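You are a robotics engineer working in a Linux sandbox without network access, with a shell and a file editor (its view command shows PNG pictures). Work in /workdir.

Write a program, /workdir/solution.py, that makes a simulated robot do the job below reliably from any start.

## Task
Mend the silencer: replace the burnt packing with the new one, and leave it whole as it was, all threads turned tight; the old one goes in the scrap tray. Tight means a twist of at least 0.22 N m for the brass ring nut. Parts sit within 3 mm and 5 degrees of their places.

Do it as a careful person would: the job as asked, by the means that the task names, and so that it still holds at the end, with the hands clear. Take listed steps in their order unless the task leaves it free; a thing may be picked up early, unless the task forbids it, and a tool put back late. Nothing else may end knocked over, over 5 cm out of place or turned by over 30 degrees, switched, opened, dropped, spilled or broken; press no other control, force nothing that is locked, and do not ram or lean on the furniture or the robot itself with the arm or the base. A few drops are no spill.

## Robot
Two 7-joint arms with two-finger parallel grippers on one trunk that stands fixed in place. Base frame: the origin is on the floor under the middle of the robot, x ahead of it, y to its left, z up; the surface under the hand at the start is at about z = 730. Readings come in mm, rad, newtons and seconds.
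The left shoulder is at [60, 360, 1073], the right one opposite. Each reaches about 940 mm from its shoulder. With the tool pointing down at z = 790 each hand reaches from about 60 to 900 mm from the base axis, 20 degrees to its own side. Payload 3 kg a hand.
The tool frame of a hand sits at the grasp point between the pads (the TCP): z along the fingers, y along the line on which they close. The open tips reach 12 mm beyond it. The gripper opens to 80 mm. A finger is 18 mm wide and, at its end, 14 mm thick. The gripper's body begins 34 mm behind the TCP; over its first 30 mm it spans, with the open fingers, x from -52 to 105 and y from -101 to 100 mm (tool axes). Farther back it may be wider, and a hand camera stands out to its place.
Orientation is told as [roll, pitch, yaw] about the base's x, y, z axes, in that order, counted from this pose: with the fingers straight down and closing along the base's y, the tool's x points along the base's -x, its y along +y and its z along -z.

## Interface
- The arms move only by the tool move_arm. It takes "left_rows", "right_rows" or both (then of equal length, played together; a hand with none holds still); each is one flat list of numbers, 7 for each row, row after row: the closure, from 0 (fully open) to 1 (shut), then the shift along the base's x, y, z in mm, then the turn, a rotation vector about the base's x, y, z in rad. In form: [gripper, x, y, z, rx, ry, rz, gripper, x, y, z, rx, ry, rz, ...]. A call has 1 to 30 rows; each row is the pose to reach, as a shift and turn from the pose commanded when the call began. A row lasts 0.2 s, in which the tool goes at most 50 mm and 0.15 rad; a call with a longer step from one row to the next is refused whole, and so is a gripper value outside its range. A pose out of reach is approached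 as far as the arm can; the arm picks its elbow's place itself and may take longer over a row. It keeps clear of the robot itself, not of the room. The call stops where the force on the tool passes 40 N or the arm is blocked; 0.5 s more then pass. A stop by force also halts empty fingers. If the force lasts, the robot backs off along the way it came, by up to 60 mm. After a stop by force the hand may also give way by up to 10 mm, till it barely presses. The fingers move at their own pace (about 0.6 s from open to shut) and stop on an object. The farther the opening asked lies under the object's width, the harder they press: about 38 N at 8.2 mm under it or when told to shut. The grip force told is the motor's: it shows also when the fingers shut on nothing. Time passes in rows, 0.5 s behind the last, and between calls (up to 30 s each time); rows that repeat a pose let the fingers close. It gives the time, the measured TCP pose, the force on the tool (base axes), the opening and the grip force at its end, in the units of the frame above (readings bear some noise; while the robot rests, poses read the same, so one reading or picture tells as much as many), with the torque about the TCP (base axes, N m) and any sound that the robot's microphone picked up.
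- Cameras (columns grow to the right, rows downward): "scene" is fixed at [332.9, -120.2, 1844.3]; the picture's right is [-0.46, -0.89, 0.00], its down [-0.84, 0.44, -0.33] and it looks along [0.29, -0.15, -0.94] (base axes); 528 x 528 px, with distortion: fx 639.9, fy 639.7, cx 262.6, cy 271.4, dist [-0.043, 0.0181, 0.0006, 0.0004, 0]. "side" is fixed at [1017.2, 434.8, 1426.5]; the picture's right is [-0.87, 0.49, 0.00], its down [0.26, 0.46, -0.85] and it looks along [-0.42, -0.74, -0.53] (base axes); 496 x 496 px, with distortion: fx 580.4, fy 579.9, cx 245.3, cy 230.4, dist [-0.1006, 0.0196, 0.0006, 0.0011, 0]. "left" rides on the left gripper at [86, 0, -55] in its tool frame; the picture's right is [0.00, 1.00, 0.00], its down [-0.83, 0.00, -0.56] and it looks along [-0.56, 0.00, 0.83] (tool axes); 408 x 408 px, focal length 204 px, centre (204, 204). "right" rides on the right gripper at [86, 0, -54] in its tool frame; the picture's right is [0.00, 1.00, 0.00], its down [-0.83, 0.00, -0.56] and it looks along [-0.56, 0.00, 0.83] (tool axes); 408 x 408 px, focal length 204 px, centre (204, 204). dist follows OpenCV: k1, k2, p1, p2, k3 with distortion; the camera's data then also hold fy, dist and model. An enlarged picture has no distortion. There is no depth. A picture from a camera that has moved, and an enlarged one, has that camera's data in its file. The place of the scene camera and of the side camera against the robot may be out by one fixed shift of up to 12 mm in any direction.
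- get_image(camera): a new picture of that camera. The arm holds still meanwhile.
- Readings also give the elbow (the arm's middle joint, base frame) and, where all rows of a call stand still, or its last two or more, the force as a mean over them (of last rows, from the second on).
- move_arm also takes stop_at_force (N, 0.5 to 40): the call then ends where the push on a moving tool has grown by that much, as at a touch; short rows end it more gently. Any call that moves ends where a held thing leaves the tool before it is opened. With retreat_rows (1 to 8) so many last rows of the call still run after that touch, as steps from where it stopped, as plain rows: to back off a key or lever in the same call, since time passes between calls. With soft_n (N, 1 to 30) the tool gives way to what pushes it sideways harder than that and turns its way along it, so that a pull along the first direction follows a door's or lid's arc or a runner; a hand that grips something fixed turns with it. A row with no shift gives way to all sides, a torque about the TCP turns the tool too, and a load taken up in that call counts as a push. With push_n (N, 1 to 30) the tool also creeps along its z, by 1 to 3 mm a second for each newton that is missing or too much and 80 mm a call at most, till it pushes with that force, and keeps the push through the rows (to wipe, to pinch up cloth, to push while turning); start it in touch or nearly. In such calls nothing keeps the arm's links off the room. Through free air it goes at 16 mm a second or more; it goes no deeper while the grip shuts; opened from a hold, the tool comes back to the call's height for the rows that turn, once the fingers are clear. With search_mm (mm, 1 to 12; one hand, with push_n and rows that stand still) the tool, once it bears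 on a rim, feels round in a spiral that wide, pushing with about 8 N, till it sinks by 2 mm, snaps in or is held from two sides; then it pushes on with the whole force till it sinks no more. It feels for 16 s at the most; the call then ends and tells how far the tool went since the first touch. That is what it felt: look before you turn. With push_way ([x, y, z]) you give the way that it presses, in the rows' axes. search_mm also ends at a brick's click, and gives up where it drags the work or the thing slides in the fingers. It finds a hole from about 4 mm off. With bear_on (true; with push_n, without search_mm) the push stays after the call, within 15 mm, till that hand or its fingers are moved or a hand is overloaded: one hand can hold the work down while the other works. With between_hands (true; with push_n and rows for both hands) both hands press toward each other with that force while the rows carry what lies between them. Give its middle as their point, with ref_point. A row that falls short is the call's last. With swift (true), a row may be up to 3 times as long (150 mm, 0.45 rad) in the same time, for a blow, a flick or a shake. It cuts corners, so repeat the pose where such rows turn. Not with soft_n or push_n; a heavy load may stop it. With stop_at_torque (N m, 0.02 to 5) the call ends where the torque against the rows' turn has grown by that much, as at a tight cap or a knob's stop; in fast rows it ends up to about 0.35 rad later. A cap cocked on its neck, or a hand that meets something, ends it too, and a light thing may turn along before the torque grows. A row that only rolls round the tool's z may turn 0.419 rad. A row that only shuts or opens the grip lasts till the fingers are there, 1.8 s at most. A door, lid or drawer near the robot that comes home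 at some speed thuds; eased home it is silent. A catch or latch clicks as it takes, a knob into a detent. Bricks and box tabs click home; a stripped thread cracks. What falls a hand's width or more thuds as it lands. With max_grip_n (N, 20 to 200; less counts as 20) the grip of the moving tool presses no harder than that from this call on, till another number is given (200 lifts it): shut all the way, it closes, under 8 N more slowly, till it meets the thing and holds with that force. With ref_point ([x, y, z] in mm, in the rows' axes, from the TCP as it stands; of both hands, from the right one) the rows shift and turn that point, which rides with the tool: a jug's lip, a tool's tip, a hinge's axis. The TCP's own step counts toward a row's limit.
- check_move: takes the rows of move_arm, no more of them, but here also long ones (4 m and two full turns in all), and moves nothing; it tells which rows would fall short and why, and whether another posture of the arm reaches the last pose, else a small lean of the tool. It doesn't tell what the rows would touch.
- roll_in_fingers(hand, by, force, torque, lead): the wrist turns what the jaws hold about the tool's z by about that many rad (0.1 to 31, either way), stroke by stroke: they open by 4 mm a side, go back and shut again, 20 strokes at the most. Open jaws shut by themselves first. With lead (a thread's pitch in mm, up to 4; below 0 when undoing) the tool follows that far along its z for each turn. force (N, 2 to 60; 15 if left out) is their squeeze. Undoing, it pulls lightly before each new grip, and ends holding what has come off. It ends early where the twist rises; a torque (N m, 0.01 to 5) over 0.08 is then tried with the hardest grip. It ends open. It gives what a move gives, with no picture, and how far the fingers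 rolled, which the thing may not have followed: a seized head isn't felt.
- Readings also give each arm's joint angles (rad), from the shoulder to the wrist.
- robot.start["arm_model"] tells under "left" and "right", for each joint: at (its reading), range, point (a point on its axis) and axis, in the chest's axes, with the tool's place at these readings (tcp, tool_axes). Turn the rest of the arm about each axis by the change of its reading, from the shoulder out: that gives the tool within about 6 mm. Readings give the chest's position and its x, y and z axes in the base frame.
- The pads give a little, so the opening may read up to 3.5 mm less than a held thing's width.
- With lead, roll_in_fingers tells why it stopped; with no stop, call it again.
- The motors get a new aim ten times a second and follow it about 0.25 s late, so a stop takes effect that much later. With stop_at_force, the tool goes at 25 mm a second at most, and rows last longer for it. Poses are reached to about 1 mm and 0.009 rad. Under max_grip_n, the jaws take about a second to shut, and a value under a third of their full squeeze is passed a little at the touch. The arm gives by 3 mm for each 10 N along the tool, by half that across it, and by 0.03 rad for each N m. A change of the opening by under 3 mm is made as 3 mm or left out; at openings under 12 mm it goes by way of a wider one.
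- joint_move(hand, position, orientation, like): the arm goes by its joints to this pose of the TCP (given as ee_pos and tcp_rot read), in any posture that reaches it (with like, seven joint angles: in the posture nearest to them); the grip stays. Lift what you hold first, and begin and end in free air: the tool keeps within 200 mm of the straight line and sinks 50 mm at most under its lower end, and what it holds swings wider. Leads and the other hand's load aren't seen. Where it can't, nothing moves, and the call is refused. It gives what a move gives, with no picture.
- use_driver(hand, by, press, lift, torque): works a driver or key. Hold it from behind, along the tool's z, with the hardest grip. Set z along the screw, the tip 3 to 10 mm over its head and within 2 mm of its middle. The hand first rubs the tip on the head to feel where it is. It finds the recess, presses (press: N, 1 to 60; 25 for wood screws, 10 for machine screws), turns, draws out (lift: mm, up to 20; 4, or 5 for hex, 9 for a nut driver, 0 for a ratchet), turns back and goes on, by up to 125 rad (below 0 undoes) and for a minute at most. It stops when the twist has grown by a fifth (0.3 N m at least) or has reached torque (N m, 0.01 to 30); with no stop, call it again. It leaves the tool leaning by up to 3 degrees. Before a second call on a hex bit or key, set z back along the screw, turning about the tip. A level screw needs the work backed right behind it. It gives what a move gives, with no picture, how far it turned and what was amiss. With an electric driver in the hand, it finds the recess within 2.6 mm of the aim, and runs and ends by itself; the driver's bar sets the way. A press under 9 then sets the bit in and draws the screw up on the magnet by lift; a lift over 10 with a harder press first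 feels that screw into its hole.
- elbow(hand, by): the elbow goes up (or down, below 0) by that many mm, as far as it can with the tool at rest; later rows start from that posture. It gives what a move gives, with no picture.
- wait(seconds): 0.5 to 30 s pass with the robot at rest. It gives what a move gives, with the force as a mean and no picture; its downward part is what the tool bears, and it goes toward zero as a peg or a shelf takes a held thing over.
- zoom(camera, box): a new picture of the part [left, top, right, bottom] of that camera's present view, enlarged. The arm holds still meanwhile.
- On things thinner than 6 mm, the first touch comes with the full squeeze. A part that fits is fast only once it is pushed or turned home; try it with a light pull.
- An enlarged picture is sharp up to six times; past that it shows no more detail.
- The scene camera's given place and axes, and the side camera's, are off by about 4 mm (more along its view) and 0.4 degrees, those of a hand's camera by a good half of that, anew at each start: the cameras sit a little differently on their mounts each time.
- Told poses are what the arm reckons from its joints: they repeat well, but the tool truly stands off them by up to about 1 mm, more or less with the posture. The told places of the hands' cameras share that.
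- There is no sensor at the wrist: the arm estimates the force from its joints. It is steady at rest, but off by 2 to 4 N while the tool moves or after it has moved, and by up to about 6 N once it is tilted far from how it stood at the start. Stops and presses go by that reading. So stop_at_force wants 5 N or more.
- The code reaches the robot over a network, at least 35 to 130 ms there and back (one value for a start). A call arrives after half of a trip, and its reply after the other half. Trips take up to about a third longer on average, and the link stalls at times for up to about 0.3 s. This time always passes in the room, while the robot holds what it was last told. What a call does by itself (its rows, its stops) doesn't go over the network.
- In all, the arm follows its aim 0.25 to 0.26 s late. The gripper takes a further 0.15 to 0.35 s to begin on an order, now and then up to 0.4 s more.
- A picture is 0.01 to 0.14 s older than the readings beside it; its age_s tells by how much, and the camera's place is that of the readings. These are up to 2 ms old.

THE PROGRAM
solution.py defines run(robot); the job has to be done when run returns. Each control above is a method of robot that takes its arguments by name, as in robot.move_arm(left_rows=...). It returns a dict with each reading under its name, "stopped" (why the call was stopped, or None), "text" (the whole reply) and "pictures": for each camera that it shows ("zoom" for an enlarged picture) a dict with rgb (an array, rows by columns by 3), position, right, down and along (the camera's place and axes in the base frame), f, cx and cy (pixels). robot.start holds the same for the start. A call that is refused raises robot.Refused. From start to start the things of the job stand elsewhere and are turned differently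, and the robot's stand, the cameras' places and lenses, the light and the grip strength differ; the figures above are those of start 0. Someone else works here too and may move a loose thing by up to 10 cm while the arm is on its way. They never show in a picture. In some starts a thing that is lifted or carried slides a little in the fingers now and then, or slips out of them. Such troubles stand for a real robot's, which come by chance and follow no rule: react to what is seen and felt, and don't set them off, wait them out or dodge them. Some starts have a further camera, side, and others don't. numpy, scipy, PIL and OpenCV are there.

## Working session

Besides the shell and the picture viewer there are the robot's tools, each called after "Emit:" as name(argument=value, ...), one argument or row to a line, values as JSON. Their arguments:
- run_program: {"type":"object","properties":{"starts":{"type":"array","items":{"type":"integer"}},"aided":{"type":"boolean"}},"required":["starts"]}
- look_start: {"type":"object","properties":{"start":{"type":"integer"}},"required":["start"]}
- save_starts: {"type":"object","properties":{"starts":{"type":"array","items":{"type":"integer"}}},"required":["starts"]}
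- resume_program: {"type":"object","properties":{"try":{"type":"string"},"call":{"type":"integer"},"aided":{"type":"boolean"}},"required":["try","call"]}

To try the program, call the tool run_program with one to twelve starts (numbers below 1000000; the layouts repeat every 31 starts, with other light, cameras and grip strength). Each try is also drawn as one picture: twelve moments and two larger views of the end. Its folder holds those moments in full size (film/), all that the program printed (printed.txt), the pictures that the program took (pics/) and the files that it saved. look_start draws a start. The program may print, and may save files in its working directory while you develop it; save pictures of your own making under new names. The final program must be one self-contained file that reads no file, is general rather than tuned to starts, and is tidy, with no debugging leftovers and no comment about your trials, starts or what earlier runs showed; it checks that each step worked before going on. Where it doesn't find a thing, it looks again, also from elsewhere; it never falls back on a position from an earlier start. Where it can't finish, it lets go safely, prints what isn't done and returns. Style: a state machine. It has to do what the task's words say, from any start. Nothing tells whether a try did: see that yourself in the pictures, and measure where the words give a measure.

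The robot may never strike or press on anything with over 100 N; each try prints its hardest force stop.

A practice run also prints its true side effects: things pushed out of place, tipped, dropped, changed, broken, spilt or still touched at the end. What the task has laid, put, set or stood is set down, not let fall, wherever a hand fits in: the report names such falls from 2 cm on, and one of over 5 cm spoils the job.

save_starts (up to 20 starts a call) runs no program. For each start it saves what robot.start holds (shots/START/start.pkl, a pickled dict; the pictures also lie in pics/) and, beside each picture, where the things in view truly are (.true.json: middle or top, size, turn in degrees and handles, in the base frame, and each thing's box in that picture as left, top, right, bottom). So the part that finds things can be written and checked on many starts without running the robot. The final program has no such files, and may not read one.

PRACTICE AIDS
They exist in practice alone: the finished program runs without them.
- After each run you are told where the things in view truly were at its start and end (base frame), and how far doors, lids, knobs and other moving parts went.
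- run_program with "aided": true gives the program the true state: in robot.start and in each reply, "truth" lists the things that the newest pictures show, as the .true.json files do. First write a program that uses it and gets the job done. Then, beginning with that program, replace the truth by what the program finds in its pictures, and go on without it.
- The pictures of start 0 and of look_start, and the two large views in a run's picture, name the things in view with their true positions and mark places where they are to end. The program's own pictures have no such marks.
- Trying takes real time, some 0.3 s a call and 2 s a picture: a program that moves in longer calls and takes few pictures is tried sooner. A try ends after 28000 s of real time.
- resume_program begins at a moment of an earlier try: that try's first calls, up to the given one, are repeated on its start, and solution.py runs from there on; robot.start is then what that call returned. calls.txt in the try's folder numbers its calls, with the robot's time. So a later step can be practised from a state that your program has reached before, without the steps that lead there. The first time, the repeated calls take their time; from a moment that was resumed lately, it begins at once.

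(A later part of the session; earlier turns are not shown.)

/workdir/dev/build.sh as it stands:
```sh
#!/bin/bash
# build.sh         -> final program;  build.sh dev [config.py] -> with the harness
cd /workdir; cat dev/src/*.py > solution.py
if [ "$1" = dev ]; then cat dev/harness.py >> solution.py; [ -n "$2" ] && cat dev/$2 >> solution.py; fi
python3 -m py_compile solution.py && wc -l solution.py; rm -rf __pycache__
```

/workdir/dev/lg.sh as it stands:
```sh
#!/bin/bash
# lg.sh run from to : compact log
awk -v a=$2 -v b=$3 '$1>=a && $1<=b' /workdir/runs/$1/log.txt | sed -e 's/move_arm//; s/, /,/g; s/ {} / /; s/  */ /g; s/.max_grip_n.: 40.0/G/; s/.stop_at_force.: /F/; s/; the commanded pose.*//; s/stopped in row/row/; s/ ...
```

Emit:
run_program(
  starts=[123,116,117,118,121],
)

```text
start 123: the program ran to its end; ended at 763 s after 252 calls; force stops 0; side effects: none; picture: runs/023_start123/film.png
truly, at the start (base frame, mm): new packing middle [851.0, -91.0, 786.0], turned 69.0 degrees; silencer sleeve middle [760.0, -255.0, 832.0], turned -90.0 degrees; blue end cap middle [760.0, -255.0, 900.0], turned -90.0 degrees; brass ring nut middle [760.0, -255.0, 918.0], turned -90.0 degrees; scrap tray top [651.0, -132.0, 734.0], turned -82.0 degrees; large white bulb middle [580.0, 133.0, 757.0], turned -90.0 degrees; small orange bulb middle [580.0, 85.0, 754.0], turned -90.0 degrees; round orange lens middle [605.0, 250.0, 754.0], turned -90.0 degrees; small orange bulb middle [580.0, 37.0, 754.0], turned -90.0 degrees; bulb rack middle [580.0, 85.0, 737.0], turned -90.0 degrees; chrome reflector bowl middle [670.0, 165.0, 741.0], turned -90.0 degrees; red reflector button middle [660.0, 93.0, 737.0], turned -90.0 degrees; round orange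 lens middle [705.0, 250.0, 754.0], turned -90.0 degrees; wide red lens middle [695.0, 0.0, 757.0], turned -90.0 degrees; black lamp housing middle [785.0, 115.0, 744.0], turned -90.0 degrees; blue jet kit box middle [585.0, 332.0, 739.0], turned -90.0 degrees
truly, at the end (base frame, mm): new packing middle [759.0, -255.0, 831.0], turned 75.0 degrees; silencer sleeve middle [760.0, -255.0, 832.0], turned -90.0 degrees; blue end cap middle [760.0, -255.0, 900.0], turned -95.0 degrees; brass ring nut middle [760.0, -255.0, 918.0], turned -62.0 degrees; burnt packing middle [653.0, -134.0, 790.0], turned -152.0 degrees; scrap tray top [651.0, -132.0, 734.0], turned -82.0 degrees
carry: the arm was stopped: stopped in row 3 (right hand): the held thing left the tool; the commanded pose is now the measured one
The silencer is mended, its nut is tight, and the burnt packing is in the tray.

start 116: the program ran to its end; ended at 723 s after 227 calls; force stops 1, the hardest at 40 N; side effects: none; picture: runs/023_start116/film.png
truly, at the start (base frame, mm): new packing middle [824.0, -204.0, 786.0], turned -144.0 degrees; silencer sleeve middle [760.0, -305.0, 832.0], turned -90.0 degrees; blue end cap middle [760.0, -305.0, 900.0], turned -90.0 degrees; brass ring nut middle [760.0, -305.0, 918.0], turned -90.0 degrees; scrap tray top [637.0, -197.0, 734.0], turned -87.0 degrees; large white bulb middle [580.0, 83.0, 757.0], turned -90.0 degrees; small orange bulb middle [580.0, 35.0, 754.0], turned -90.0 degrees; small orange bulb middle [580.0, -13.0, 754.0], turned -90.0 degrees; wide red lens middle [695.0, -50.0, 757.0], turned -90.0 degrees; bulb rack middle [580.0, 35.0, 737.0], turned -90.0 degrees; red reflector button middle [660.0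, 43.0, 737.0], turned -90.0 degrees; round orange lens middle [605.0, 200.0, 754.0], turned -90.0 degrees; chrome reflector bowl middle [670.0, 115.0, 741.0], turned -90.0 degrees; round orange lens middle [705.0, 200.0, 754.0], turned -90.0 degrees
truly, at the end (base frame, mm): new packing middle [760.0, -306.0, 831.0], turned -151.0 degrees; silencer sleeve middle [760.0, -305.0, 832.0], turned -124.0 degrees; blue end cap middle [760.0, -305.0, 900.0], turned -90.0 degrees; brass ring nut middle [760.0, -305.0, 918.0], turned 44.0 degrees; burnt packing middle [639.0, -198.0, 790.0], turned -168.0 degrees; scrap tray top [637.0, -197.0, 734.0], turned -87.0 degrees
lift: the ring nut slipped out of the fingers
carry: the arm was stopped: stopped in row 20 (right hand): the held thing left the tool; the commanded pose is now the measured one
carry: the arm was stopped: stopped in row 16 (right hand): the held thing left the tool; the commanded pose is now the measured one
The silencer is mended, its nut is tight, and the burnt packing is in the tray.

start 117: the program ran to its end; ended at 785 s after 265 calls; force stops 0; side effects: none; picture: runs/023_start117/film.png
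truly, at the start (base frame, mm): new packing middle [795.0, -191.0, 786.0], turned -37.0 degrees; silencer sleeve middle [760.0, -305.0, 832.0], turned -90.0 degrees; blue end cap middle [760.0, -305.0, 900.0], turned -90.0 degrees; brass ring nut middle [760.0, -305.0, 918.0], turned -90.0 degrees; scrap tray top [648.0, -190.0, 734.0], turned -95.0 degrees; large white bulb middle [580.0, 83.0, 757.0], turned -90.0 degrees; small orange bulb middle [580.0, 35.0, 754.0], turned -90.0 degrees; small orange bulb middle [580.0, -13.0, 754.0], turned -90.0 degrees; wide red lens middle [695.0, -50.0, 757.0], turned -90.0 degrees; bulb rack middle [580.0, 35.0, 737.0], turned -90.0 degrees; red reflector button middle [660.0, 43.0, 737.0], turned -90.0 degrees; round orange lens middle [605.0, 200.0, 754.0], turned -90.0 degrees; chrome reflector bowl middle [670.0, 115.0, 741.0], turned -90.0 degrees; round orange lens middle [705.0, 200.0, 754.0], turned -90.0 degrees; black lamp housing middle [785.0, 65.0, 744.0], turned -90.0 degrees; scrap tray middle [648.0, -190.0, 747.0], turned -95.0 degrees
truly, at the end (base frame, mm): new packing middle [761.0, -305.0, 831.0], turned -46.0 degrees; silencer sleeve middle [760.0, -305.0, 832.0], turned -93.0 degrees; blue end cap middle [760.0, -305.0, 900.0], turned -89.0 degrees; brass ring nut middle [760.0, -305.0, 918.0], turned -55.0 degrees; burnt packing middle [653.0, -190.0, 790.0], turned -153.0 degrees; scrap tray top [648.0, -190.0, 734.0], turned -95.0 degrees
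carry: the arm was stopped: stopped in row 13 (right hand): the held thing left the tool; the commanded pose is now the measured one
lift: the sleeve slipped out of the fingers
The silencer is mended, its nut is tight, and the burnt packing is in the tray.

start 118: the program ran to its end; ended at 547 s after 221 calls; force stops 0; side effects: none; picture: runs/023_start118/film.png
truly, at the start (base frame, mm): new packing middle [850.0, -122.0, 786.0], turned -41.0 degrees; silencer sleeve middle [760.0, -255.0, 832.0], turned -90.0 degrees; blue end cap middle [760.0, -255.0, 900.0], turned -90.0 degrees; brass ring nut middle [760.0, -255.0, 918.0], turned -90.0 degrees; scrap tray top [624.0, -153.0, 734.0], turned -87.0 degrees
truly, at the end (base frame, mm): new packing middle [760.0, -256.0, 831.0], turned 0.0 degrees; silencer sleeve middle [733.0, -480.0, 795.0], turned -104.0 degrees; blue end cap middle [612.0, -323.0, 741.0], turned -95.0 degrees; brass ring nut middle [682.0, -395.0, 737.0], turned -54.0 degrees; burnt packing middle [621.0, -152.0, 790.0], turned -167.0 degrees; scrap tray top [624.0, -153.0, 734.0], turned -87.0 degrees; scrap tray middle [624.0, -153.0, 747.0], turned -87.0 degrees; wide red lens middle [695.0, 0.0, 757.0], turned -90.0 degrees; small orange bulb middle [580.0, 37.0, 754.0], turned -90.0 degrees; small orange bulb middle [580.0, 85.0, 754.0], turned -90.0 degrees; bulb rack middle [580.0, 85.0, 737.0], turned -90.0 degrees; red reflector button middle [660.0, 93.0, 737.0], turned -90.0 degrees; large white bulb middle [580.0, 133.0, 757.0], turned -90.0 degrees
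grasp: the hand met something on its way down to the new packing
set_down: the new packing doesn't go down to its place
set_down: the new packing doesn't go down to its place
carry: the arm was stopped: stopped in row 5 (right hand): the arm was blocked (forearm on something outside); the commanded pose is now the measured one
carry: the arm was stopped: stopped in row 5 (right hand): the arm was blocked (forearm on something outside); the commanded pose is now the measured one
carry: the arm was stopped: stopped in row 5 (right hand): the arm was blocked (forearm on something outside); the commanded pose is now the measured one
carry: the arm was stopped: stopped in row 5 (right hand): the arm was blocked (forearm on something outside); the commanded pose is now the measured one
carry: the arm was stopped: stopped in row 5 (right hand): the arm was blocked (forearm on something outside); the commanded pose is now the measured one
carry: the arm was stopped: stopped in row 5 (right hand): the arm was blocked (forearm on something outside); the commanded pose is now the measured one
carry: the arm was stopped: stopped in row 5 (right hand): the arm was blocked (forearm on something outside); the commanded pose is now the measured one
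carry: the arm was stopped: stopped in row 7 (right hand): the arm was blocked (forearm on something outside); the commanded pose is now the measured one
carry: the arm was stopped: stopped in row 5 (right hand): the arm was blocked (forearm on something outside); the commanded pose is now the measured one
Not done: the new packing isn't in the silencer.
Not done: the silencer isn't put together with the new packing.
Not done: the ring nut hasn't been turned tight.

start 121: the program ran to its end; ended at 719 s after 238 calls; force stops 0; side effects: none; picture: runs/023_start121/film.png
truly, at the start (base frame, mm): new packing middle [788.0, -124.0, 786.0], turned 38.0 degrees; silencer sleeve middle [760.0, -305.0, 832.0], turned -90.0 degrees; blue end cap middle [760.0, -305.0, 900.0], turned -90.0 degrees; brass ring nut middle [760.0, -305.0, 918.0], turned -90.0 degrees; scrap tray top [623.0, -261.0, 734.0], turned -107.0 degrees; scrap tray middle [623.0, -261.0, 747.0], turned -107.0 degrees; small orange bulb middle [580.0, -13.0, 754.0], turned -90.0 degrees; small orange bulb middle [580.0, 35.0, 754.0], turned -90.0 degrees; large white bulb middle [580.0, 83.0, 757.0], turned -90.0 degrees; wide red lens middle [695.0, -50.0, 757.0], turned -90.0 degrees; bulb rack middle [580.0, 35.0, 737.0], turned -90.0 degrees; red reflector button middle [660.0, 43.0, 737.0], turned -90.0 degrees
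truly, at the end (base frame, mm): new packing middle [759.0, -305.0, 831.0], turned 54.0 degrees; silencer sleeve middle [760.0, -305.0, 832.0], turned -90.0 degrees; blue end cap middle [760.0, -305.0, 900.0], turned -90.0 degrees; brass ring nut middle [760.0, -305.0, 918.0], turned -63.0 degrees; burnt packing middle [623.0, -262.0, 790.0], turned 175.0 degrees; scrap tray top [623.0, -261.0, 734.0], turned -107.0 degrees
lift: the end cap slipped out of the fingers
The silencer is mended, its nut is tight, and the burnt packing is in the tray.
```

View /workdir/runs/023_start118/film.png

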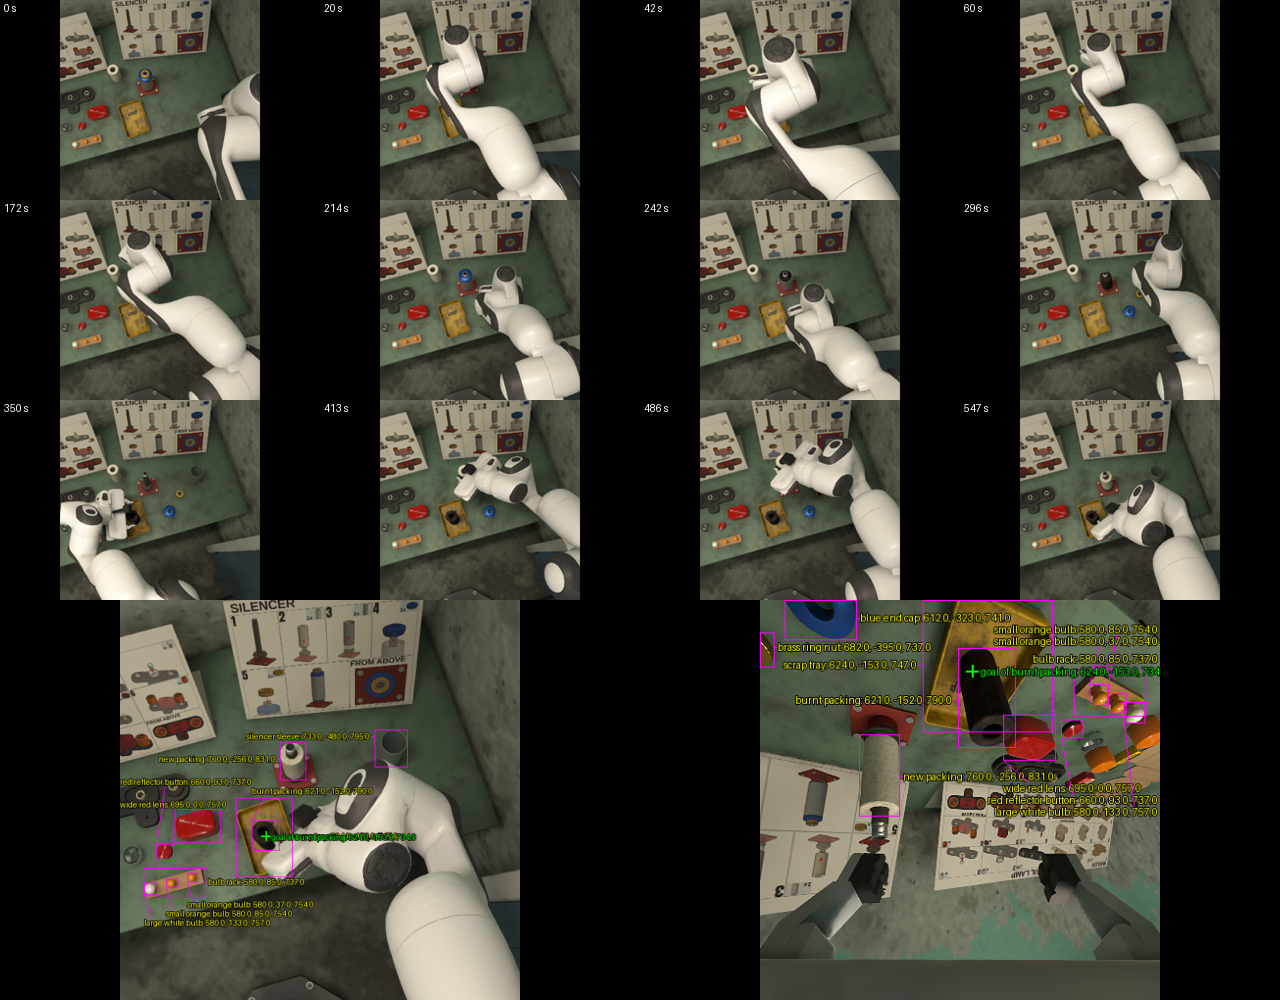

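```bash
cd /workdir; head -5 runs/023_start118/calls.txt; echo; sed -n '120,221p' runs/023_start118/calls.txt | cut -c1-230; ls runs/023_start118/pics | tail -30
```

```text
1 1.8 s move_arm
2 4.4 s move_arm
3 4.5 s get_image
4 4.6 s get_image
5 6.0 s move_arm

120 368.0 s move_arm
121 369.6 s move_arm
122 371.2 s elbow
123 373.3 s wait
124 375.5 s move_arm
125 376.7 s move_arm
126 378.6 s check_move
127 378.7 s check_move
128 379.9 s move_arm
129 381.4 s move_arm
130 384.2 s move_arm
131 384.3 s zoom
132 385.7 s move_arm
133 391.1 s move_arm
134 392.8 s move_arm
135 396.3 s move_arm
136 396.5 s zoom
137 397.1 s check_move
138 401.8 s move_arm
139 401.9 s zoom
140 403.3 s move_arm
141 409.9 s move_arm
142 412.7 s move_arm
143 415.1 s move_arm
144 417.0 s move_arm
145 418.9 s move_arm
146 421.0 s move_arm
147 422.8 s elbow
148 424.9 s wait
149 430.1 s move_arm
150 430.2 s zoom
151 430.8 s check_move
152 432.2 s move_arm
153 432.3 s zoom
154 433.7 s move_arm
155 434.9 s move_arm
156 441.5 s move_arm
157 445.5 s move_arm
158 446.7 s move_arm
159 448.1 s move_arm
160 449.3 s move_arm
161 451.5 s move_arm
162 453.3 s elbow
163 455.4 s wait
164 460.7 s move_arm
165 460.8 s zoom
166 461.5 s check_move
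167 464.3 s move_arm
168 466.1 s move_arm
169 468.2 s wait
170 469.5 s move_arm
171 469.6 s zoom
172 470.2 s check_move
173 471.9 s move_arm
174 474.1 s move_arm
175 476.2 s wait
176 477.5 s move_arm
177 477.6 s zoom
178 478.1 s check_move
179 480.1 s move_arm
180 482.3 s move_arm
181 484.4 s wait
182 485.7 s move_arm
183 485.8 s zoom
184 486.5 s check_move
185 489.0 s move_arm
186 490.9 s move_arm
187 493.0 s wait
188 494.3 s move_arm
189 494.4 s zoom
190 495.0 s check_move
191 496.7 s move_arm
192 498.9 s move_arm
193 501.0 s wait
194 502.2 s move_arm
195 502.4 s zoom
196 503.0 s check_move
197 504.7 s move_arm
198 506.9 s move_arm
199 509.0 s wait
200 510.3 s move_arm
201 510.4 s zoom
202 511.0 s check_move
203 512.8 s move_arm
204 514.7 s move_arm
205 516.8 s wait
206 518.1 s move_arm
207 518.2 s zoom
208 518.7 s check_move
209 521.9 s move_arm
210 524.1 s move_arm
211 526.2 s wait
212 527.5 s move_arm
213 527.6 s zoom
214 528.3 s check_move
215 530.0 s move_arm
216 531.6 s move_arm
217 533.7 s wait
218 540.1 s move_arm
219 542.5 s move_arm
220 544.7 s move_arm
221 546.7 s move_arm
140_zoom.json
140_zoom.png
154_zoom.json
154_zoom.png
160_zoom.json
160_zoom.png
163_zoom.json
163_zoom.png
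175_zoom.json
175_zoom.png
178_zoom.json
178_zoom.png
192_zoom.json
192_zoom.png
198_zoom.json
198_zoom.png
204_zoom.json
204_zoom.png
211_zoom.json
211_zoom.png
217_zoom.json
217_zoom.png
223_zoom.json
223_zoom.png
229_zoom.json
229_zoom.png
236_zoom.json
236_zoom.png
242_zoom.json
242_zoom.png
```

```bash
cd /workdir; cp solution.py dev/plain_023.py; dev/build.sh dev; for s in 22 26 29; do echo == $s; grep -n "==\|!!" runs/022_start$s/log.txt | tail -60 | cut -c1-150 | awk 'NR%1==0' | head -0; cat runs/022_start$s/printed.txt | cut -c1-200; done
```

```text
1878 solution.py
== 22
174 FLIP end cap
232 FLIP ring nut
carry: there is no way to set the ring nut down as it is held
carry: there is no way to set the ring nut down as it is held
carry: there is no way to set the ring nut down as it is held
carry: there is no way to set the ring nut down as it is held
carry: there is no way to set the ring nut down as it is held
carry: there is no way to set the ring nut down as it is held
carry: there is no way to set the ring nut down as it is held
carry: there is no way to set the ring nut down as it is held
carry: there is no way to set the ring nut down as it is held
carry: there is no way to set the ring nut down as it is held
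carry: there is no way to set the ring nut down as it is held
Not done: the silencer isn't put together with the new packing.
Not done: the ring nut hasn't been turned tight.
277 SLID brass ring nut [1.0, 1.0, 0.0] [-49.0, 0.0, -0.0] at [ 760. -305.  924.] tilt 0 give_up
278 SLID brass ring nut [-49.0, 0.0, -0.0] [-430.0, -107.0, 256.0] at [ 760. -305.  924.] tilt 0 give_up
t 682.3 calls 278 cpu 65 setbacks 11
== 26
166 FLIP end cap
carry: there is no way to set the end cap down as it is held
carry: there is no way to set the end cap down as it is held
carry: there is no way to set the end cap down as it is held
carry: there is no way to set the end cap down as it is held
carry: there is no way to set the end cap down as it is held
carry: there is no way to set the end cap down as it is held
carry: there is no way to set the end cap down as it is held
carry: there is no way to set the end cap down as it is held
carry: there is no way to set the end cap down as it is held
carry: there is no way to set the end cap down as it is held
carry: there is no way to set the end cap down as it is held
Not done: the silencer isn't put together with the new packing.
Not done: the ring nut hasn't been turned tight.
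215 SLID blue end cap [-8.0, -0.0, -1.0] [2.0, 0.0, 0.0] at [753. 322. 904.] tilt 180 give_up
216 SLID blue end cap [2.0, 0.0, 0.0] [52.0, 0.0, -0.0] at [753. 322. 904.] tilt 180 give_up
217 SLID blue end cap [52.0, 0.0, -0.0] [-423.0, 121.0, 276.0] at [753. 322. 904.] tilt 180 give_up
t 553.5 calls 217 cpu 51 setbacks 11
== 29
43 carry ['heard: thud']
43 SLID brass ring nut [-2.0, -0.0, 6.0] [21.0, -20.0, 102.0] at [728. 125. 739.] tilt 1 carry
carry: the arm was stopped: stopped in row 28 (left hand): the held thing left the tool; the commanded pose is now the measured one
170 FLIP end cap
carry: there is no way to set the end cap down as it is held
carry: there is no way to set the end cap down as it is held
carry: there is no way to set the end cap down as it is held
carry: there is no way to set the end cap down as it is held
carry: there is no way to set the end cap down as it is held
carry: there is no way to set the end cap down as it is held
carry: there is no way to set the end cap down as it is held
carry: there is no way to set the end cap down as it is held
carry: there is no way to set the end cap down as it is held
carry: there is no way to set the end cap down as it is held
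carry: there is no way to set the end cap down as it is held
Not done: the silencer isn't put together with the new packing.
Not done: the ring nut hasn't been turned tight.
218 SLID blue end cap [-7.0, 0.0, 1.0] [-57.0, -0.0, 1.0] at [789. 286. 900.] tilt 0 give_up
219 SLID blue end cap [-57.0, -0.0, 1.0] [-459.0, 88.0, 279.0] at [789. 286. 900.] tilt 0 give_up
t 555.5 calls 219 cpu 54 setbacks 12
```

Emit:
run_program(
  starts=[118],
  aided=true,
)

```text
start 118: the program ran to its end; ended at 672 s after 288 calls; force stops 0; side effects: pressed on door with the arm or base; picture: runs/024_start118/film.png
truly, at the start (base frame, mm): new packing middle [850.0, -122.0, 786.0], turned -41.0 degrees; silencer sleeve middle [760.0, -255.0, 832.0], turned -90.0 degrees; blue end cap middle [760.0, -255.0, 900.0], turned -90.0 degrees; brass ring nut middle [760.0, -255.0, 918.0], turned -90.0 degrees; scrap tray top [624.0, -153.0, 734.0], turned -87.0 degrees
truly, at the end (base frame, mm): new packing middle [761.0, -255.0, 831.0], turned -48.0 degrees; silencer sleeve middle [732.0, -491.0, 795.0], turned -112.0 degrees; blue end cap middle [613.0, -324.0, 741.0], turned -95.0 degrees; brass ring nut middle [683.0, -396.0, 737.0], turned -54.0 degrees; burnt packing middle [621.0, -153.0, 790.0], turned -168.0 degrees; scrap tray top [624.0, -153.0, 734.0], turned -87.0 degrees
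h: the arm was stopped: stopped in row 6 (right hand): the arm was blocked (forearm on something outside); the commanded pose is now the measured one
225 reach stopped in row 7 (right hand): the arm was blocked (forearm on something outside); the commanded pose is now t
reach: the arm was stopped: stopped in row 7 (right hand): the arm was blocked (forearm on something outside); the commanded pose is now the measured one
233 reach stopped in row 7 (right hand): the arm was blocked (forearm on something outside); the commanded pose is now t
reach: the arm was stopped: stopped in row 7 (right hand): the arm was blocked (forearm on something outside); the commanded pose is now the measured one
241 reach stopped in row 6 (right hand): the arm was blocked (forearm on something outside); the commanded pose is now t
reach: the arm was stopped: stopped in row 6 (right hand): the arm was blocked (forearm on something outside); the commanded pose is now the measured one
249 reach stopped in row 6 (right hand): the arm was blocked (forearm on something outside); the commanded pose is now t
reach: the arm was stopped: stopped in row 6 (right hand): the arm was blocked (forearm on something outside); the commanded pose is now the measured one
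257 reach stopped in row 5 (right hand): the arm was blocked (forearm on something outside); the commanded pose is now t
reach: the arm was stopped: stopped in row 5 (right hand): the arm was blocked (forearm on something outside); the commanded pose is now the measured one
265 reach stopped in row 5 (right hand): the arm was blocked (forearm on something outside); the commanded pose is now t
reach: the arm was stopped: stopped in row 5 (right hand): the arm was blocked (forearm on something outside); the commanded pose is now the measured one
273 reach stopped in row 6 (right hand): the arm was blocked (forearm on something outside); the commanded pose is now t
reach: the arm was stopped: stopped in row 6 (right hand): the arm was blocked (forearm on something outside); the commanded pose is now the measured one
281 reach stopped in row 6 (right hand): the arm was blocked (forearm on something outside); the commanded pose is now t
reach: the arm was stopped: stopped in row 6 (right hand): the arm was blocked (forearm on something outside); the commanded pose is now the measured one
Not done: the silencer isn't put together with the new packing.
Not done: the ring nut hasn't been turned tight.
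t 671.4 calls 288 cpu 68 setbacks 15
```

```bash
cd /workdir; dev/lg.sh 024_start118 88 200 230
```

```text
88 295s 3 [732.1,-490.9,911.3] [0.012,-0.002,-0.227] F [-2.0,-0.4,-0.1] w 56.5 q7 -0.023 el [302.0,-394.0,1290.0] 
88 295s == set_down sleeve bench
89 301s 26 {F7.0} [733.0,-490.9,856.4] [0.01,-0.002,-0.227] F [-1.3,0.9,5.1] w 56.5 q7 -0.03 el [320.0,-396.0,1267.0] 
89 301s == release sleeve bench
90 303s 1 {G} [733.0,-490.9,856.3] [0.012,-0.002,-0.227] F [-0.6,0.6,1.7] w 79.5 q7 -0.03 el [320.0,-396.0,1267.0] 
91 305s 8 [732.0,-491.1,903.0] [0.012,-0.002,-0.227] F [-0.9,1.1,-0.1] w 79.5 q7 -0.023 el [304.0,-394.0,1287.0] 
92 305s fit sleeve sup 0.95 n 419 [732.5,-489.3,795.3] lean 0.1 ERR [0.5,1.7,0.3] 0 tint 1.00
92 305s fit sleeve sup 0.94 n 419 [732.6,-489.3,795.3] lean 0.0 ERR [0.6,1.7,0.3] 0 tint 1.00
92 305s == decide sleeve bench
92 305s == reach burnt packing tray
95 312s 1 {G} [732.0,-491.3,903.9] [0.012,-0.002,-0.227] F [-0.3,1.1,0.4] w 72.5 q7 -0.023 el [304.0,-394.0,1287.0] 
96 318s 27 [760.0,-253.1,959.4] [0.007,0.944,2.773] F [-1.6,-1.1,2.2] w 72.5 q7 -1.058 el [262.0,-281.0,1317.0] 
97 320s 8 {F7.0} [760.2,-253.1,932.6] [0.005,0.944,2.772] F [0.6,-0.1,0.9] w 72.5 q7 -0.956 el [274.0,-275.0,1305.0] 
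97 320s == grasp burnt packing tray
98 322s 3 [760.2,-253.1,932.6] [0.005,0.944,2.772] F [0.6,0.0,0.9] w 72.5 q7 -0.956 el [274.0,-275.0,1305.0] 
99 327s 25 {F7.0} [760.2,-253.0,875.3] [0.005,0.944,2.772] F [-0.9,-0.1,0.2] w 72.5 q7 -0.763 el [297.0,-263.0,1276.0] 
100 329s 1 {G} [760.3,-253.8,875.1] [0.005,0.944,2.77] F [-1.5,-0.8,0.0] w 49.8 q7 -0.763 el [297.0,-263.0,1276.0] 
100 329s == lift burnt packing tray
101 336s 30 {F25.0} [760.4,-253.2,1021.8] [0.005,0.944,2.772] F [0.5,-0.5,-1.1] w 49.5 q7 -1.295 el [237.0,-297.0,1340.0] 
102 338s 7 {F25.0} [760.5,-252.9,1046.1] [0.005,0.944,2.772] F [0.3,-0.1,0.9] w 49.5 q7 -1.386 el [227.0,-303.0,1348.0] 
103 338s fit burnt packing sup 0.97 n 190 [760.7,-252.4,1001.8] lean 0.6 ERR [-0.3,1.6,-0.2] 0 tint 0.97
103 338s fit burnt packing sup 0.98 n 187 [760.6,-252.0,1001.8] lean 0.2 ERR [-0.4,2.0,-0.2] 0 tint 0.95
103 338s == carry burnt packing tray
105 344s 22 [619.8,-152.7,885.1] [0.006,0.944,1.41] F [0.7,0.9,1.3] w 49.8 q7 -0.693 el [279.0,-184.0,1240.0] 
105 344s == align burnt packing tray
106 344s fit burnt packing sup 0.85 n 181 [619.9,-151.2,841.0] lean 0.3 ERR [0.9,1.8,0.0] 0 tint 0.96
106 344s fit burnt packing sup 0.85 n 179 [619.4,-151.2,841.0] lean 0.2 ERR [0.4,1.8,-0.0] 0 tint 0.95
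108 346s 3 [621.5,-154.2,885.1] [0.006,0.944,1.41] F [-0.2,0.8,0.3] w 49.8 q7 -0.696 el [279.0,-184.0,1239.0] 
108 346s == set_down burnt packing tray
109 352s 24 {F7.0} [621.4,-154.0,834.5] [0.006,0.944,1.409] F [-1.0,0.8,1.3] w 49.5 q7 -0.658 el [292.0,-177.0,1213.0] row 24: TOUCH
109 352s == release burnt packing tray
110 353s 1 {G} [621.3,-154.0,834.4] [0.006,0.944,1.409] F [-0.8,1.0,0.8] w 72.5 q7 -0.658 el [292.0,-177.0,1213.0] 
111 355s 8 [621.5,-154.1,884.0] [0.006,0.944,1.409] F [-0.6,0.2,1.0] w 72.5 q7 -0.691 el [280.0,-185.0,1239.0] 
112 355s fit burnt packing sup 0.90 n 229 [621.1,-152.5,790.0] lean 0.4 ERR [0.1,1.5,0.0] 0 tint 0.99
112 355s fit burnt packing sup 0.88 n 229 [620.9,-152.3,790.0] lean 0.0 ERR [-0.1,1.7,-0.0] 0 tint 0.94
112 355s == decide burnt packing tray
112 355s == reach new packing tube
115 358s 1 {G} [621.5,-154.1,884.0] [0.006,0.944,1.409] F [-0.6,0.2,1.0] w 72.5 q7 -0.691 el [280.0,-185.0,1239.0] 
116 363s 22 [849.7,-120.1,930.4] [0.002,-0.95,-0.227] F [-0.8,2.2,0.3] w 72.5 q7 1.431 el [303.0,-187.0,1205.0] 
117 366s 11 {F7.0} [850.0,-120.1,887.2] [0.0,-0.95,-0.225] F [-1.0,1.2,1.8] w 72.5 q7 1.492 el [310.0,-177.0,1176.0] 
118 366s fit new packing sup 0.90 n 249 [849.7,-120.3,785.8] lean 0.2 ERR [-0.3,1.7,-0.2] 0 tint 0.99
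118 366s fit new packing sup 0.80 n 249 [849.6,-120.3,785.8] lean 0.0 ERR [-0.4,1.7,-0.2] 0 tint 0.99
118 366s == grasp new packing tube
119 367s 3 [850.0,-120.2,887.3] [0.0,-0.95,-0.225] F [-0.9,1.2,1.6] w 72.5 q7 1.492 el [310.0,-177.0,1176.0] 
120 372s 25 {F7.0} [853.7,-116.7,847.6] [0.023,-0.965,-0.241] F [0.0,1.1,0.9] w 72.5 q7 1.562 el [317.0,-170.0,1140.0] row 24: the arm was blocked (forearm on something outside)
120 372s !! grasp row 24: the arm was blocked (forearm on something outside)
121 374s 9 {F10.0} [856.2,-114.5,850.0] [0.04,-0.976,-0.253] F [-0.6,-1.3,0.7] w 72.5 q7 1.573 el [317.0,-169.0,1138.0] row 5: the arm was blocked (forearm on something outside)
121 374s !! grasp row 5: the arm was blocked (forearm on something outside)
121 374s !! setback the hand met something on its way down to the new packing
121 374s == recover new packing tube
122 376s elbow 0 {'hand': 'right','by': 150} [855.7,-115.6,848.0] [0.035,-0.976,-0.25] F [0.0,-0.8,0.7] w 72.5 q7 1.981 el [355.0,-261.0,1173.0] ['right hand out of reach,approached as far as the arm can: row 1']
122 376s !! recover ['right hand out of reach,approached as far as the arm can: row 1']
123 378s wait 0 {'seconds': 1.5} [855.7,-115.2,848.2] [0.037,-0.974,-0.251] F [0.1,-1.0,0.8] w 72.5 q7 1.979 el [355.0,-261.0,1173.0] 
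124 380s 8 [855.9,-114.8,897.8] [0.037,-0.974,-0.251] F [-0.1,1.5,-0.4] w 72.5 q7 1.885 el [345.0,-267.0,1203.0] 
125 381s 1 {G} [856.0,-114.8,898.5] [0.037,-0.974,-0.251] F [-0.9,1.9,0.1] w 79.5 q7 1.883 el [345.0,-267.0,1204.0] 
125 381s == decide new packing tube
125 381s == reach new packing tube
128 385s 1 {G} [856.0,-114.8,898.5] [0.037,-0.974,-0.251] F [-1.0,1.9,0.1] w 72.5 q7 1.883 el [345.0,-267.0,1204.0] 
129 386s 4 [849.6,-119.9,930.6] [-0.003,-0.944,-0.227] F [-0.7,0.8,-0.1] w 72.5 q7 1.754 el [335.0,-275.0,1228.0] 
130 389s 11 {F7.0} [849.6,-119.5,886.9] [-0.003,-0.944,-0.227] F [-1.0,0.7,2.2] w 72.5 q7 1.845 el [345.0,-268.0,1204.0] 
131 389s fit new packing sup 0.91 n 251 [849.7,-120.6,786.0] lean 0.3 ERR [-0.3,1.4,0.0] 0 tint 0.98
131 389s fit new packing sup 0.83 n 251 [849.6,-120.6,786.1] lean 0.0 ERR [-0.4,1.4,0.1] 0 tint 0.98
131 389s == grasp new packing tube
132 391s 3 [849.7,-119.6,886.9] [-0.003,-0.944,-0.227] F [-1.1,0.6,2.4] w 72.5 q7 1.845 el [345.0,-268.0,1204.0] 
133 392s 3 [849.4,-120.7,887.0] [-0.003,-0.953,-0.227] F [-0.9,1.0,0.9] w 72.5 q7 1.866 el [344.0,-267.0,1205.0] 
134 397s 24 {F7.0} [849.6,-120.9,832.4] [-0.003,-0.953,-0.225] F [0.0,-1.4,2.3] w 72.5 q7 1.965 el [355.0,-259.0,1170.0] 
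135 399s 1 {G} [849.5,-121.0,832.3] [0.007,-0.953,-0.235] F [0.3,-0.2,0.8] w 49.5 q7 1.976 el [355.0,-260.0,1170.0] 
135 399s == lift new packing tube
136 403s 14 {F25.0} [849.7,-121.1,887.8] [0.007,-0.953,-0.234] F [0.3,0.9,0.4] w 49.5 q7 1.871 el [344.0,-266.0,1205.0] 
137 403s fit new packing sup 0.89 n 207 [850.3,-120.1,841.5] lean 0.1 ERR [0.3,1.9,0.5] 0 tint 0.57
137 403s fit new packing sup 0.88 n 199 [850.3,-120.1,841.5] lean 0.2 ERR [0.3,1.9,0.5] 0 tint 0.57
137 403s == carry new packing tube
139 407s 18 [760.2,-254.4,1049.1] [0.0,-0.957,0.675] F [-0.2,-2.3,0.6] w 49.5 q7 1.627 el [307.0,-419.0,1278.0] 
139 407s == align new packing tube
140 407s fit new packing sup 0.85 n 197 [760.8,-253.2,1002.6] lean 0.3 ERR [-0.2,1.8,-0.4] 0 tint 0.44
140 407s fit new packing sup 0.86 n 198 [760.8,-253.2,1002.5] lean 0.2 ERR [-0.2,1.8,-0.5] 0 tint 0.44
141 409s 3 [760.3,-254.6,1048.9] [0.0,-0.957,0.675] F [-0.4,-2.3,0.5] w 49.5 q7 1.627 el [307.0,-419.0,1278.0] 
141 409s == set_down new packing tube
142 416s 30 {F7.0} [759.4,-255.2,974.9] [0.0,-0.957,0.675] F [-0.3,-1.9,2.1] w 49.5 q7 1.333 el [319.0,-452.0,1250.0] 
143 419s 30 {F7.0} [758.8,-254.6,947.1] [-0.005,-0.955,0.682] F [-2.7,-1.1,1.4] w 49.5 q7 1.225 el [324.0,-467.0,1233.0] row 14: TOUCH
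144 420s 30 {F10.0} [759.0,-254.1,945.0] [-0.017,-0.951,0.693] F [-2.2,-4.1,2.3] w 49.5 q7 1.211 el [324.0,-468.0,1231.0] row 4: the arm was blocked (forearm on something outside)
144 420s !! set_down row 4: the arm was blocked (forearm on something outside)
145 422s 1 {'push_n': 8.0,'search_mm': 4.0,'push_way': [0,0,-1]} [758.9,-253.9,944.5] [-0.028,-0.949,0.702] F [-1.0,-3.8,2.5] w 49.5 q7 1.21 el [324.0,-467.0,1232.0] row 1: the arm was blocked (forearm on something outside)
145 422s !! set_down row 1: the arm was blocked (forearm on something outside)
146 423s 30 {F14.0} [759.1,-253.9,944.2] [-0.026,-0.951,0.703] F [-1.1,-2.7,0.4] w 49.5 q7 1.203 el [325.0,-468.0,1231.0] row 5: the arm was blocked (forearm on something outside)
146 423s !! set_down row 5: the arm was blocked (forearm on something outside)
147 424s 1 {'push_n': 8.0,'search_mm': 4.0,'push_way': [0,0,-1]} [759.0,-254.0,943.4] [-0.025,-0.95,0.7] F [0.4,-1.4,1.5] w 49.5 q7 1.204 el [325.0,-467.0,1231.0] row 1: the arm was blocked (forearm on something outside)
147 424s !! set_down row 1: the arm was blocked (forearm on something outside)
147 424s !! setback the new packing doesn't go down to its place
147 424s == recover new packing tube
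148 426s elbow 0 {'hand': 'right','by': 150} [759.3,-254.0,943.7] [-0.025,-0.95,0.7] F [-1.3,-2.3,0.7] w 49.5 q7 1.206 el [324.0,-467.0,1232.0] stopped: the arm was blocked (forearm on something outside)
148 426s !! recover ['right hand out of reach,approached as far as the arm can: row 1']
148 426s !! recover stopped: the arm was blocked (forearm on something outside)
149 428s wait 0 {'seconds': 1.5} [759.2,-253.9,943.5] [-0.026,-0.949,0.702] F [-0.3,-4.1,3.6] w 49.5 q7 1.206 el [325.0,-467.0,1232.0] 
149 428s == lift new packing tube
150 429s 24 {F25.0} [759.1,-253.8,943.4] [-0.028,-0.948,0.701] F [0.3,-4.1,-1.6] w 49.5 q7 1.204 el [324.0,-467.0,1232.0] row 2: the arm was blocked (forearm on something outside)
150 429s !! lift row 2: the arm was blocked (forearm on something outside)
150 429s !! setback the new packing is stuck
150 429s == recover new packing tube
151 430s elbow 0 {'hand': 'right','by': 150} [759.1,-253.8,942.1] [-0.024,-0.948,0.698] F [-0.9,0.7,-0.3] w 49.5 q7 0.977 el [327.0,-430.0,1247.0] ['right hand out of reach,approached as far as the arm can: row 1']
151 430s !! recover ['right hand out of reach,approached as far as the arm can: row 1']
152 432s wait 0 {'seconds': 1.5} [759.1,-253.8,942.3] [-0.024,-0.948,0.7] F [-0.9,0.5,-0.1] w 49.5 q7 0.979 el [327.0,-431.0,1247.0] 
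152 432s == lift new packing bench
153 438s 24 {F25.0} [759.4,-254.4,1049.8] [-0.026,-0.948,0.702] F [-1.6,-3.4,1.3] w 49.5 q7 1.627 el [306.0,-415.0,1280.0] 
154 438s fit new packing sup 0.87 n 196 [760.3,-253.5,1003.5] lean 1.4 ERR [0.3,1.5,0.5] 1 tint 0.53
154 438s fit new packing sup 0.87 n 195 [760.3,-253.5,1003.3] lean 0.9 ERR [0.3,1.5,0.3] 1 tint 0.53
154 438s == carry new packing bench
156 442s 17 [778.3,-119.2,888.6] [-0.002,-0.951,-0.195] F [-0.1,-0.1,1.2] w 49.5 q7 1.974 el [344.0,-372.0,1234.0] 
156 442s == align new packing bench
157 442s fit new packing sup 0.87 n 207 [778.7,-118.1,842.3] lean 0.7 ERR [-0.3,1.9,0.3] 1 tint 0.41
157 442s fit new packing sup 0.88 n 207 [778.7,-118.1,842.1] lean 0.1 ERR [-0.3,1.9,0.1] 1 tint 0.41
158 444s 3 [779.9,-119.6,888.7] [-0.002,-0.951,-0.195] F [-1.8,-0.2,1.4] w 49.5 q7 1.97 el [344.0,-372.0,1233.0] 
158 444s == set_down new packing bench
159 450s 26 {F7.0} [779.8,-118.9,832.7] [0.001,-0.953,-0.197] F [-2.0,-0.6,5.8] w 49.5 q7 2.053 el [360.0,-365.0,1202.0] 
159 450s == release new packing bench
160 451s 1 {G} [779.3,-119.3,830.3] [0.001,-0.953,-0.197] F [0.1,-0.2,1.4] w 72.5 q7 2.056 el [361.0,-365.0,1201.0] 
160 451s SLID new packing [38.0,-0.0,27.0] [36.0,-1.0,26.0] at [ 780. -120. 786.] tilt 0 release
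161 453s 8 [779.7,-119.3,880.1] [0.001,-0.953,-0.197] F [-0.9,0.1,0.5] w 72.5 q7 1.986 el [347.0,-371.0,1228.0] 
162 453s fit new packing sup 0.86 n 181 [779.6,-117.7,785.9] lean 0.1 ERR [-0.4,2.3,-0.1] 0 tint 0.93
162 453s fit new packing sup 0.88 n 188 [779.6,-117.7,786.0] lean 0.0 ERR [-0.4,2.3,-0.0] 0 tint 0.93
162 453s == decide new packing bench
162 453s == reach new packing tube
165 457s 1 {G} [779.7,-119.3,880.0] [0.001,-0.953,-0.197] F [-0.8,0.1,0.4] w 72.5 q7 1.986 el [347.0,-371.0,1228.0] 
166 460s 10 [780.6,-117.9,908.3] [-0.002,-0.197,0.07] F [0.0,-0.2,1.1] w 72.5 q7 0.75 el [363.0,-395.0,1191.0] 
167 462s 7 {F7.0} [780.1,-117.8,887.4] [-0.002,-0.197,0.068] F [0.5,0.3,1.2] w 72.5 q7 0.759 el [366.0,-394.0,1183.0] 
168 462s fit new packing sup 0.98 n 339 [780.0,-118.1,786.6] lean 0.2 ERR [0.0,1.9,0.6] 0 tint 0.98
168 462s fit new packing sup 0.98 n 339 [780.0,-118.2,786.5] lean 0.0 ERR [-0.0,1.8,0.5] 0 tint 0.97
168 462s == grasp new packing tube
169 463s 3 [780.1,-117.8,887.4] [-0.002,-0.197,0.068] F [0.5,0.3,1.1] w 72.5 q7 0.759 el [366.0,-394.0,1183.0] 
170 468s 23 {F7.0} [780.2,-118.1,836.5] [-0.002,-0.197,0.07] F [-0.1,-0.4,1.4] w 72.5 q7 0.782 el [374.0,-392.0,1157.0] 
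171 470s 1 {G} [780.2,-118.2,835.6] [-0.002,-0.197,0.07] F [0.9,0.7,0.0] w 49.8 q7 0.782 el [374.0,-392.0,1157.0] 
171 470s == lift new packing tube
172 473s 14 {F25.0} [780.3,-118.0,891.1] [-0.002,-0.197,0.07] F [0.2,0.5,0.1] w 49.8 q7 0.761 el [366.0,-396.0,1182.0] 
173 473s fit new packing sup 0.89 n 288 [780.1,-116.9,841.7] lean 0.3 ERR [0.1,1.1,-0.3] 0 tint 0.74
173 473s fit new packing sup 0.88 n 288 [780.1,-116.8,841.7] lean 0.1 ERR [0.1,1.2,-0.3] 0 tint 0.74
173 473s == carry new packing tube
175 478s 15 [760.6,-255.0,1052.4] [-0.002,-0.195,0.15] F [-1.1,1.0,0.1] w 49.8 q7 0.461 el [295.0,-475.0,1269.0] 
175 478s == align new packing tube
176 478s fit new packing sup 0.92 n 289 [760.1,-254.0,1003.2] lean 0.2 ERR [0.1,1.0,0.2] 0 tint 0.81
176 478s fit new packing sup 0.92 n 288 [760.1,-253.9,1003.1] lean 0.2 ERR [0.1,1.1,0.1] 0 tint 0.82
177 480s 3 [760.7,-254.8,1053.1] [-0.002,-0.195,0.15] F [-0.7,1.2,0.6] w 49.8 q7 0.461 el [295.0,-475.0,1269.0] 
177 480s == set_down new packing tube
178 486s 30 {F7.0} [760.7,-253.4,981.3] [-0.007,-0.197,0.152] F [0.1,-1.4,2.5] w 49.8 q7 0.511 el [308.0,-482.0,1247.0] 
179 489s 30 {F7.0} [760.5,-253.0,964.7] [-0.016,-0.198,0.155] F [-0.8,0.4,1.1] w 49.8 q7 0.522 el [311.0,-481.0,1243.0] row 10: the arm was blocked (forearm on something outside)
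179 489s !! set_down row 10: the arm was blocked (forearm on something outside)
180 489s 30 {F10.0} [760.3,-252.8,964.4] [-0.018,-0.195,0.157] F [-0.6,-0.9,1.3] w 49.8 q7 0.522 el [311.0,-481.0,1243.0] row 1: the arm was blocked (forearm on something outside)
180 489s !! set_down row 1: the arm was blocked (forearm on something outside)
181 496s 1 {'push_n': 8.0,'search_mm': 4.0,'push_way': [0,0,-1]} [760.0,-252.6,947.3] [-0.023,-0.199,0.162] F [-1.2,-13.5,3.1] w 49.8 q7 0.529 el [314.0,-481.0,1239.0] row 1: the arm was blocked (forearm on something outside)
181 496s !! set_down row 1: the arm was blocked (forearm on something outside)
182 499s 24 {F14.0} [760.3,-253.1,943.6] [-0.019,-0.205,0.171] F [0.0,-4.2,0.8] w 49.8 q7 0.52 el [313.0,-480.0,1241.0] row 7: the arm was blocked (forearm on something outside)
182 499s !! set_down row 7: the arm was blocked (forearm on something outside)
183 500s 1 {'push_n': 8.0,'search_mm': 4.0,'push_way': [0,0,-1]} [760.2,-253.3,941.0] [-0.017,-0.206,0.171] F [-1.0,-1.9,-0.7] w 49.8 q7 0.518 el [314.0,-479.0,1240.0] row 1: the arm was blocked (forearm on something outside)
183 500s !! set_down row 1: the arm was blocked (forearm on something outside)
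183 500s !! setback the new packing doesn't go down to its place
183 500s == recover new packing tube
184 501s elbow 0 {'hand': 'right','by': 150} [760.2,-253.4,939.9] [-0.016,-0.206,0.171] F [-1.5,0.8,0.8] w 49.8 q7 0.517 el [314.0,-479.0,1240.0] stopped: the arm was blocked (forearm on something outside)
184 501s !! recover ['right hand out of reach,approached as far as the arm can: row 1']
184 501s !! recover stopped: the arm was blocked (forearm on something outside)
185 503s wait 0 {'seconds': 1.5} [760.2,-253.4,940.0] [-0.016,-0.206,0.171] F [-1.6,0.7,0.9] w 49.8 q7 0.517 el [314.0,-479.0,1240.0] 
185 503s == lift new packing tube
186 509s 25 {F25.0} [760.6,-254.2,1051.5] [-0.017,-0.206,0.171] F [-0.2,0.1,-0.4] w 49.8 q7 0.431 el [291.0,-467.0,1278.0] 
187 509s fit new packing sup 0.90 n 289 [760.3,-254.0,1002.1] lean 1.1 ERR [-0.7,1.0,0.1] 1 tint 0.80
187 509s fit new packing sup 0.89 n 290 [760.2,-253.9,1002.2] lean 1.1 ERR [-0.8,1.1,0.2] 1 tint 0.80
187 509s == carry new packing tube
189 511s 5 [761.1,-255.2,1051.3] [-0.002,-0.192,-0.106] F [-1.7,-1.3,-0.1] w 49.8 q7 0.698 el [292.0,-456.0,1282.0] 
189 511s == align new packing tube
190 511s fit new packing sup 0.90 n 289 [759.9,-253.9,1002.0] lean 0.9 ERR [-0.1,2.1,0.0] 1 tint 0.72
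190 511s fit new packing sup 0.87 n 290 [759.9,-253.8,1002.2] lean 0.3 ERR [-0.1,2.2,0.2] 1 tint 0.73
191 513s 3 [761.0,-255.2,1051.3] [-0.002,-0.192,-0.106] F [-1.8,-1.3,-0.1] w 49.8 q7 0.698 el [292.0,-456.0,1282.0] 
191 513s == set_down new packing tube
192 519s 30 {F7.0} [761.8,-255.2,976.2] [-0.002,-0.192,-0.106] F [-0.3,-0.9,0.5] w 49.8 q7 0.754 el [307.0,-464.0,1260.0] 
193 526s 30 {F7.0} [761.0,-255.2,901.4] [0.002,-0.194,-0.104] F [-5.1,-0.3,3.3] w 49.8 q7 0.812 el [324.0,-468.0,1231.0] 
194 528s 5 {F7.0} [761.1,-254.9,894.3] [0.0,-0.194,-0.106] F [-5.5,0.7,2.9] w 49.8 q7 0.817 el [326.0,-467.0,1228.0] 
194 528s == release new packing tube
195 528s 1 {G} [761.7,-256.1,894.2] [0.0,-0.194,-0.106] F [-0.1,1.1,2.2] w 71.8 q7 0.813 el [326.0,-468.0,1228.0] 
195 528s SLID new packing [11.0,-0.0,48.0] [13.0,1.0,62.0] at [ 761. -255. 831.] tilt 0 release
196 531s 8 [761.3,-255.7,944.0] [0.0,-0.194,-0.106] F [-1.1,-0.9,1.7] w 71.8 q7 0.773 el [314.0,-464.0,1250.0] 
197 531s fit new packing sup 0.93 n 306 [760.7,-253.2,831.6] lean 0.2 ERR [-0.3,1.8,0.6] 0 tint 0.95
197 531s fit new packing sup 0.94 n 306 [760.7,-253.3,831.5] lean 0.0 ERR [-0.3,1.7,0.5] 0 tint 0.95
197 531s == decide new packing tube
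197 531s == reach sleeve tube
200 534s 1 {G} [761.4,-255.7,944.0] [0.0,-0.194,-0.106] F [-1.1,-0.9,1.7] w 78.8 q7 0.773 el [314.0,-464.0,1251.0] 
```

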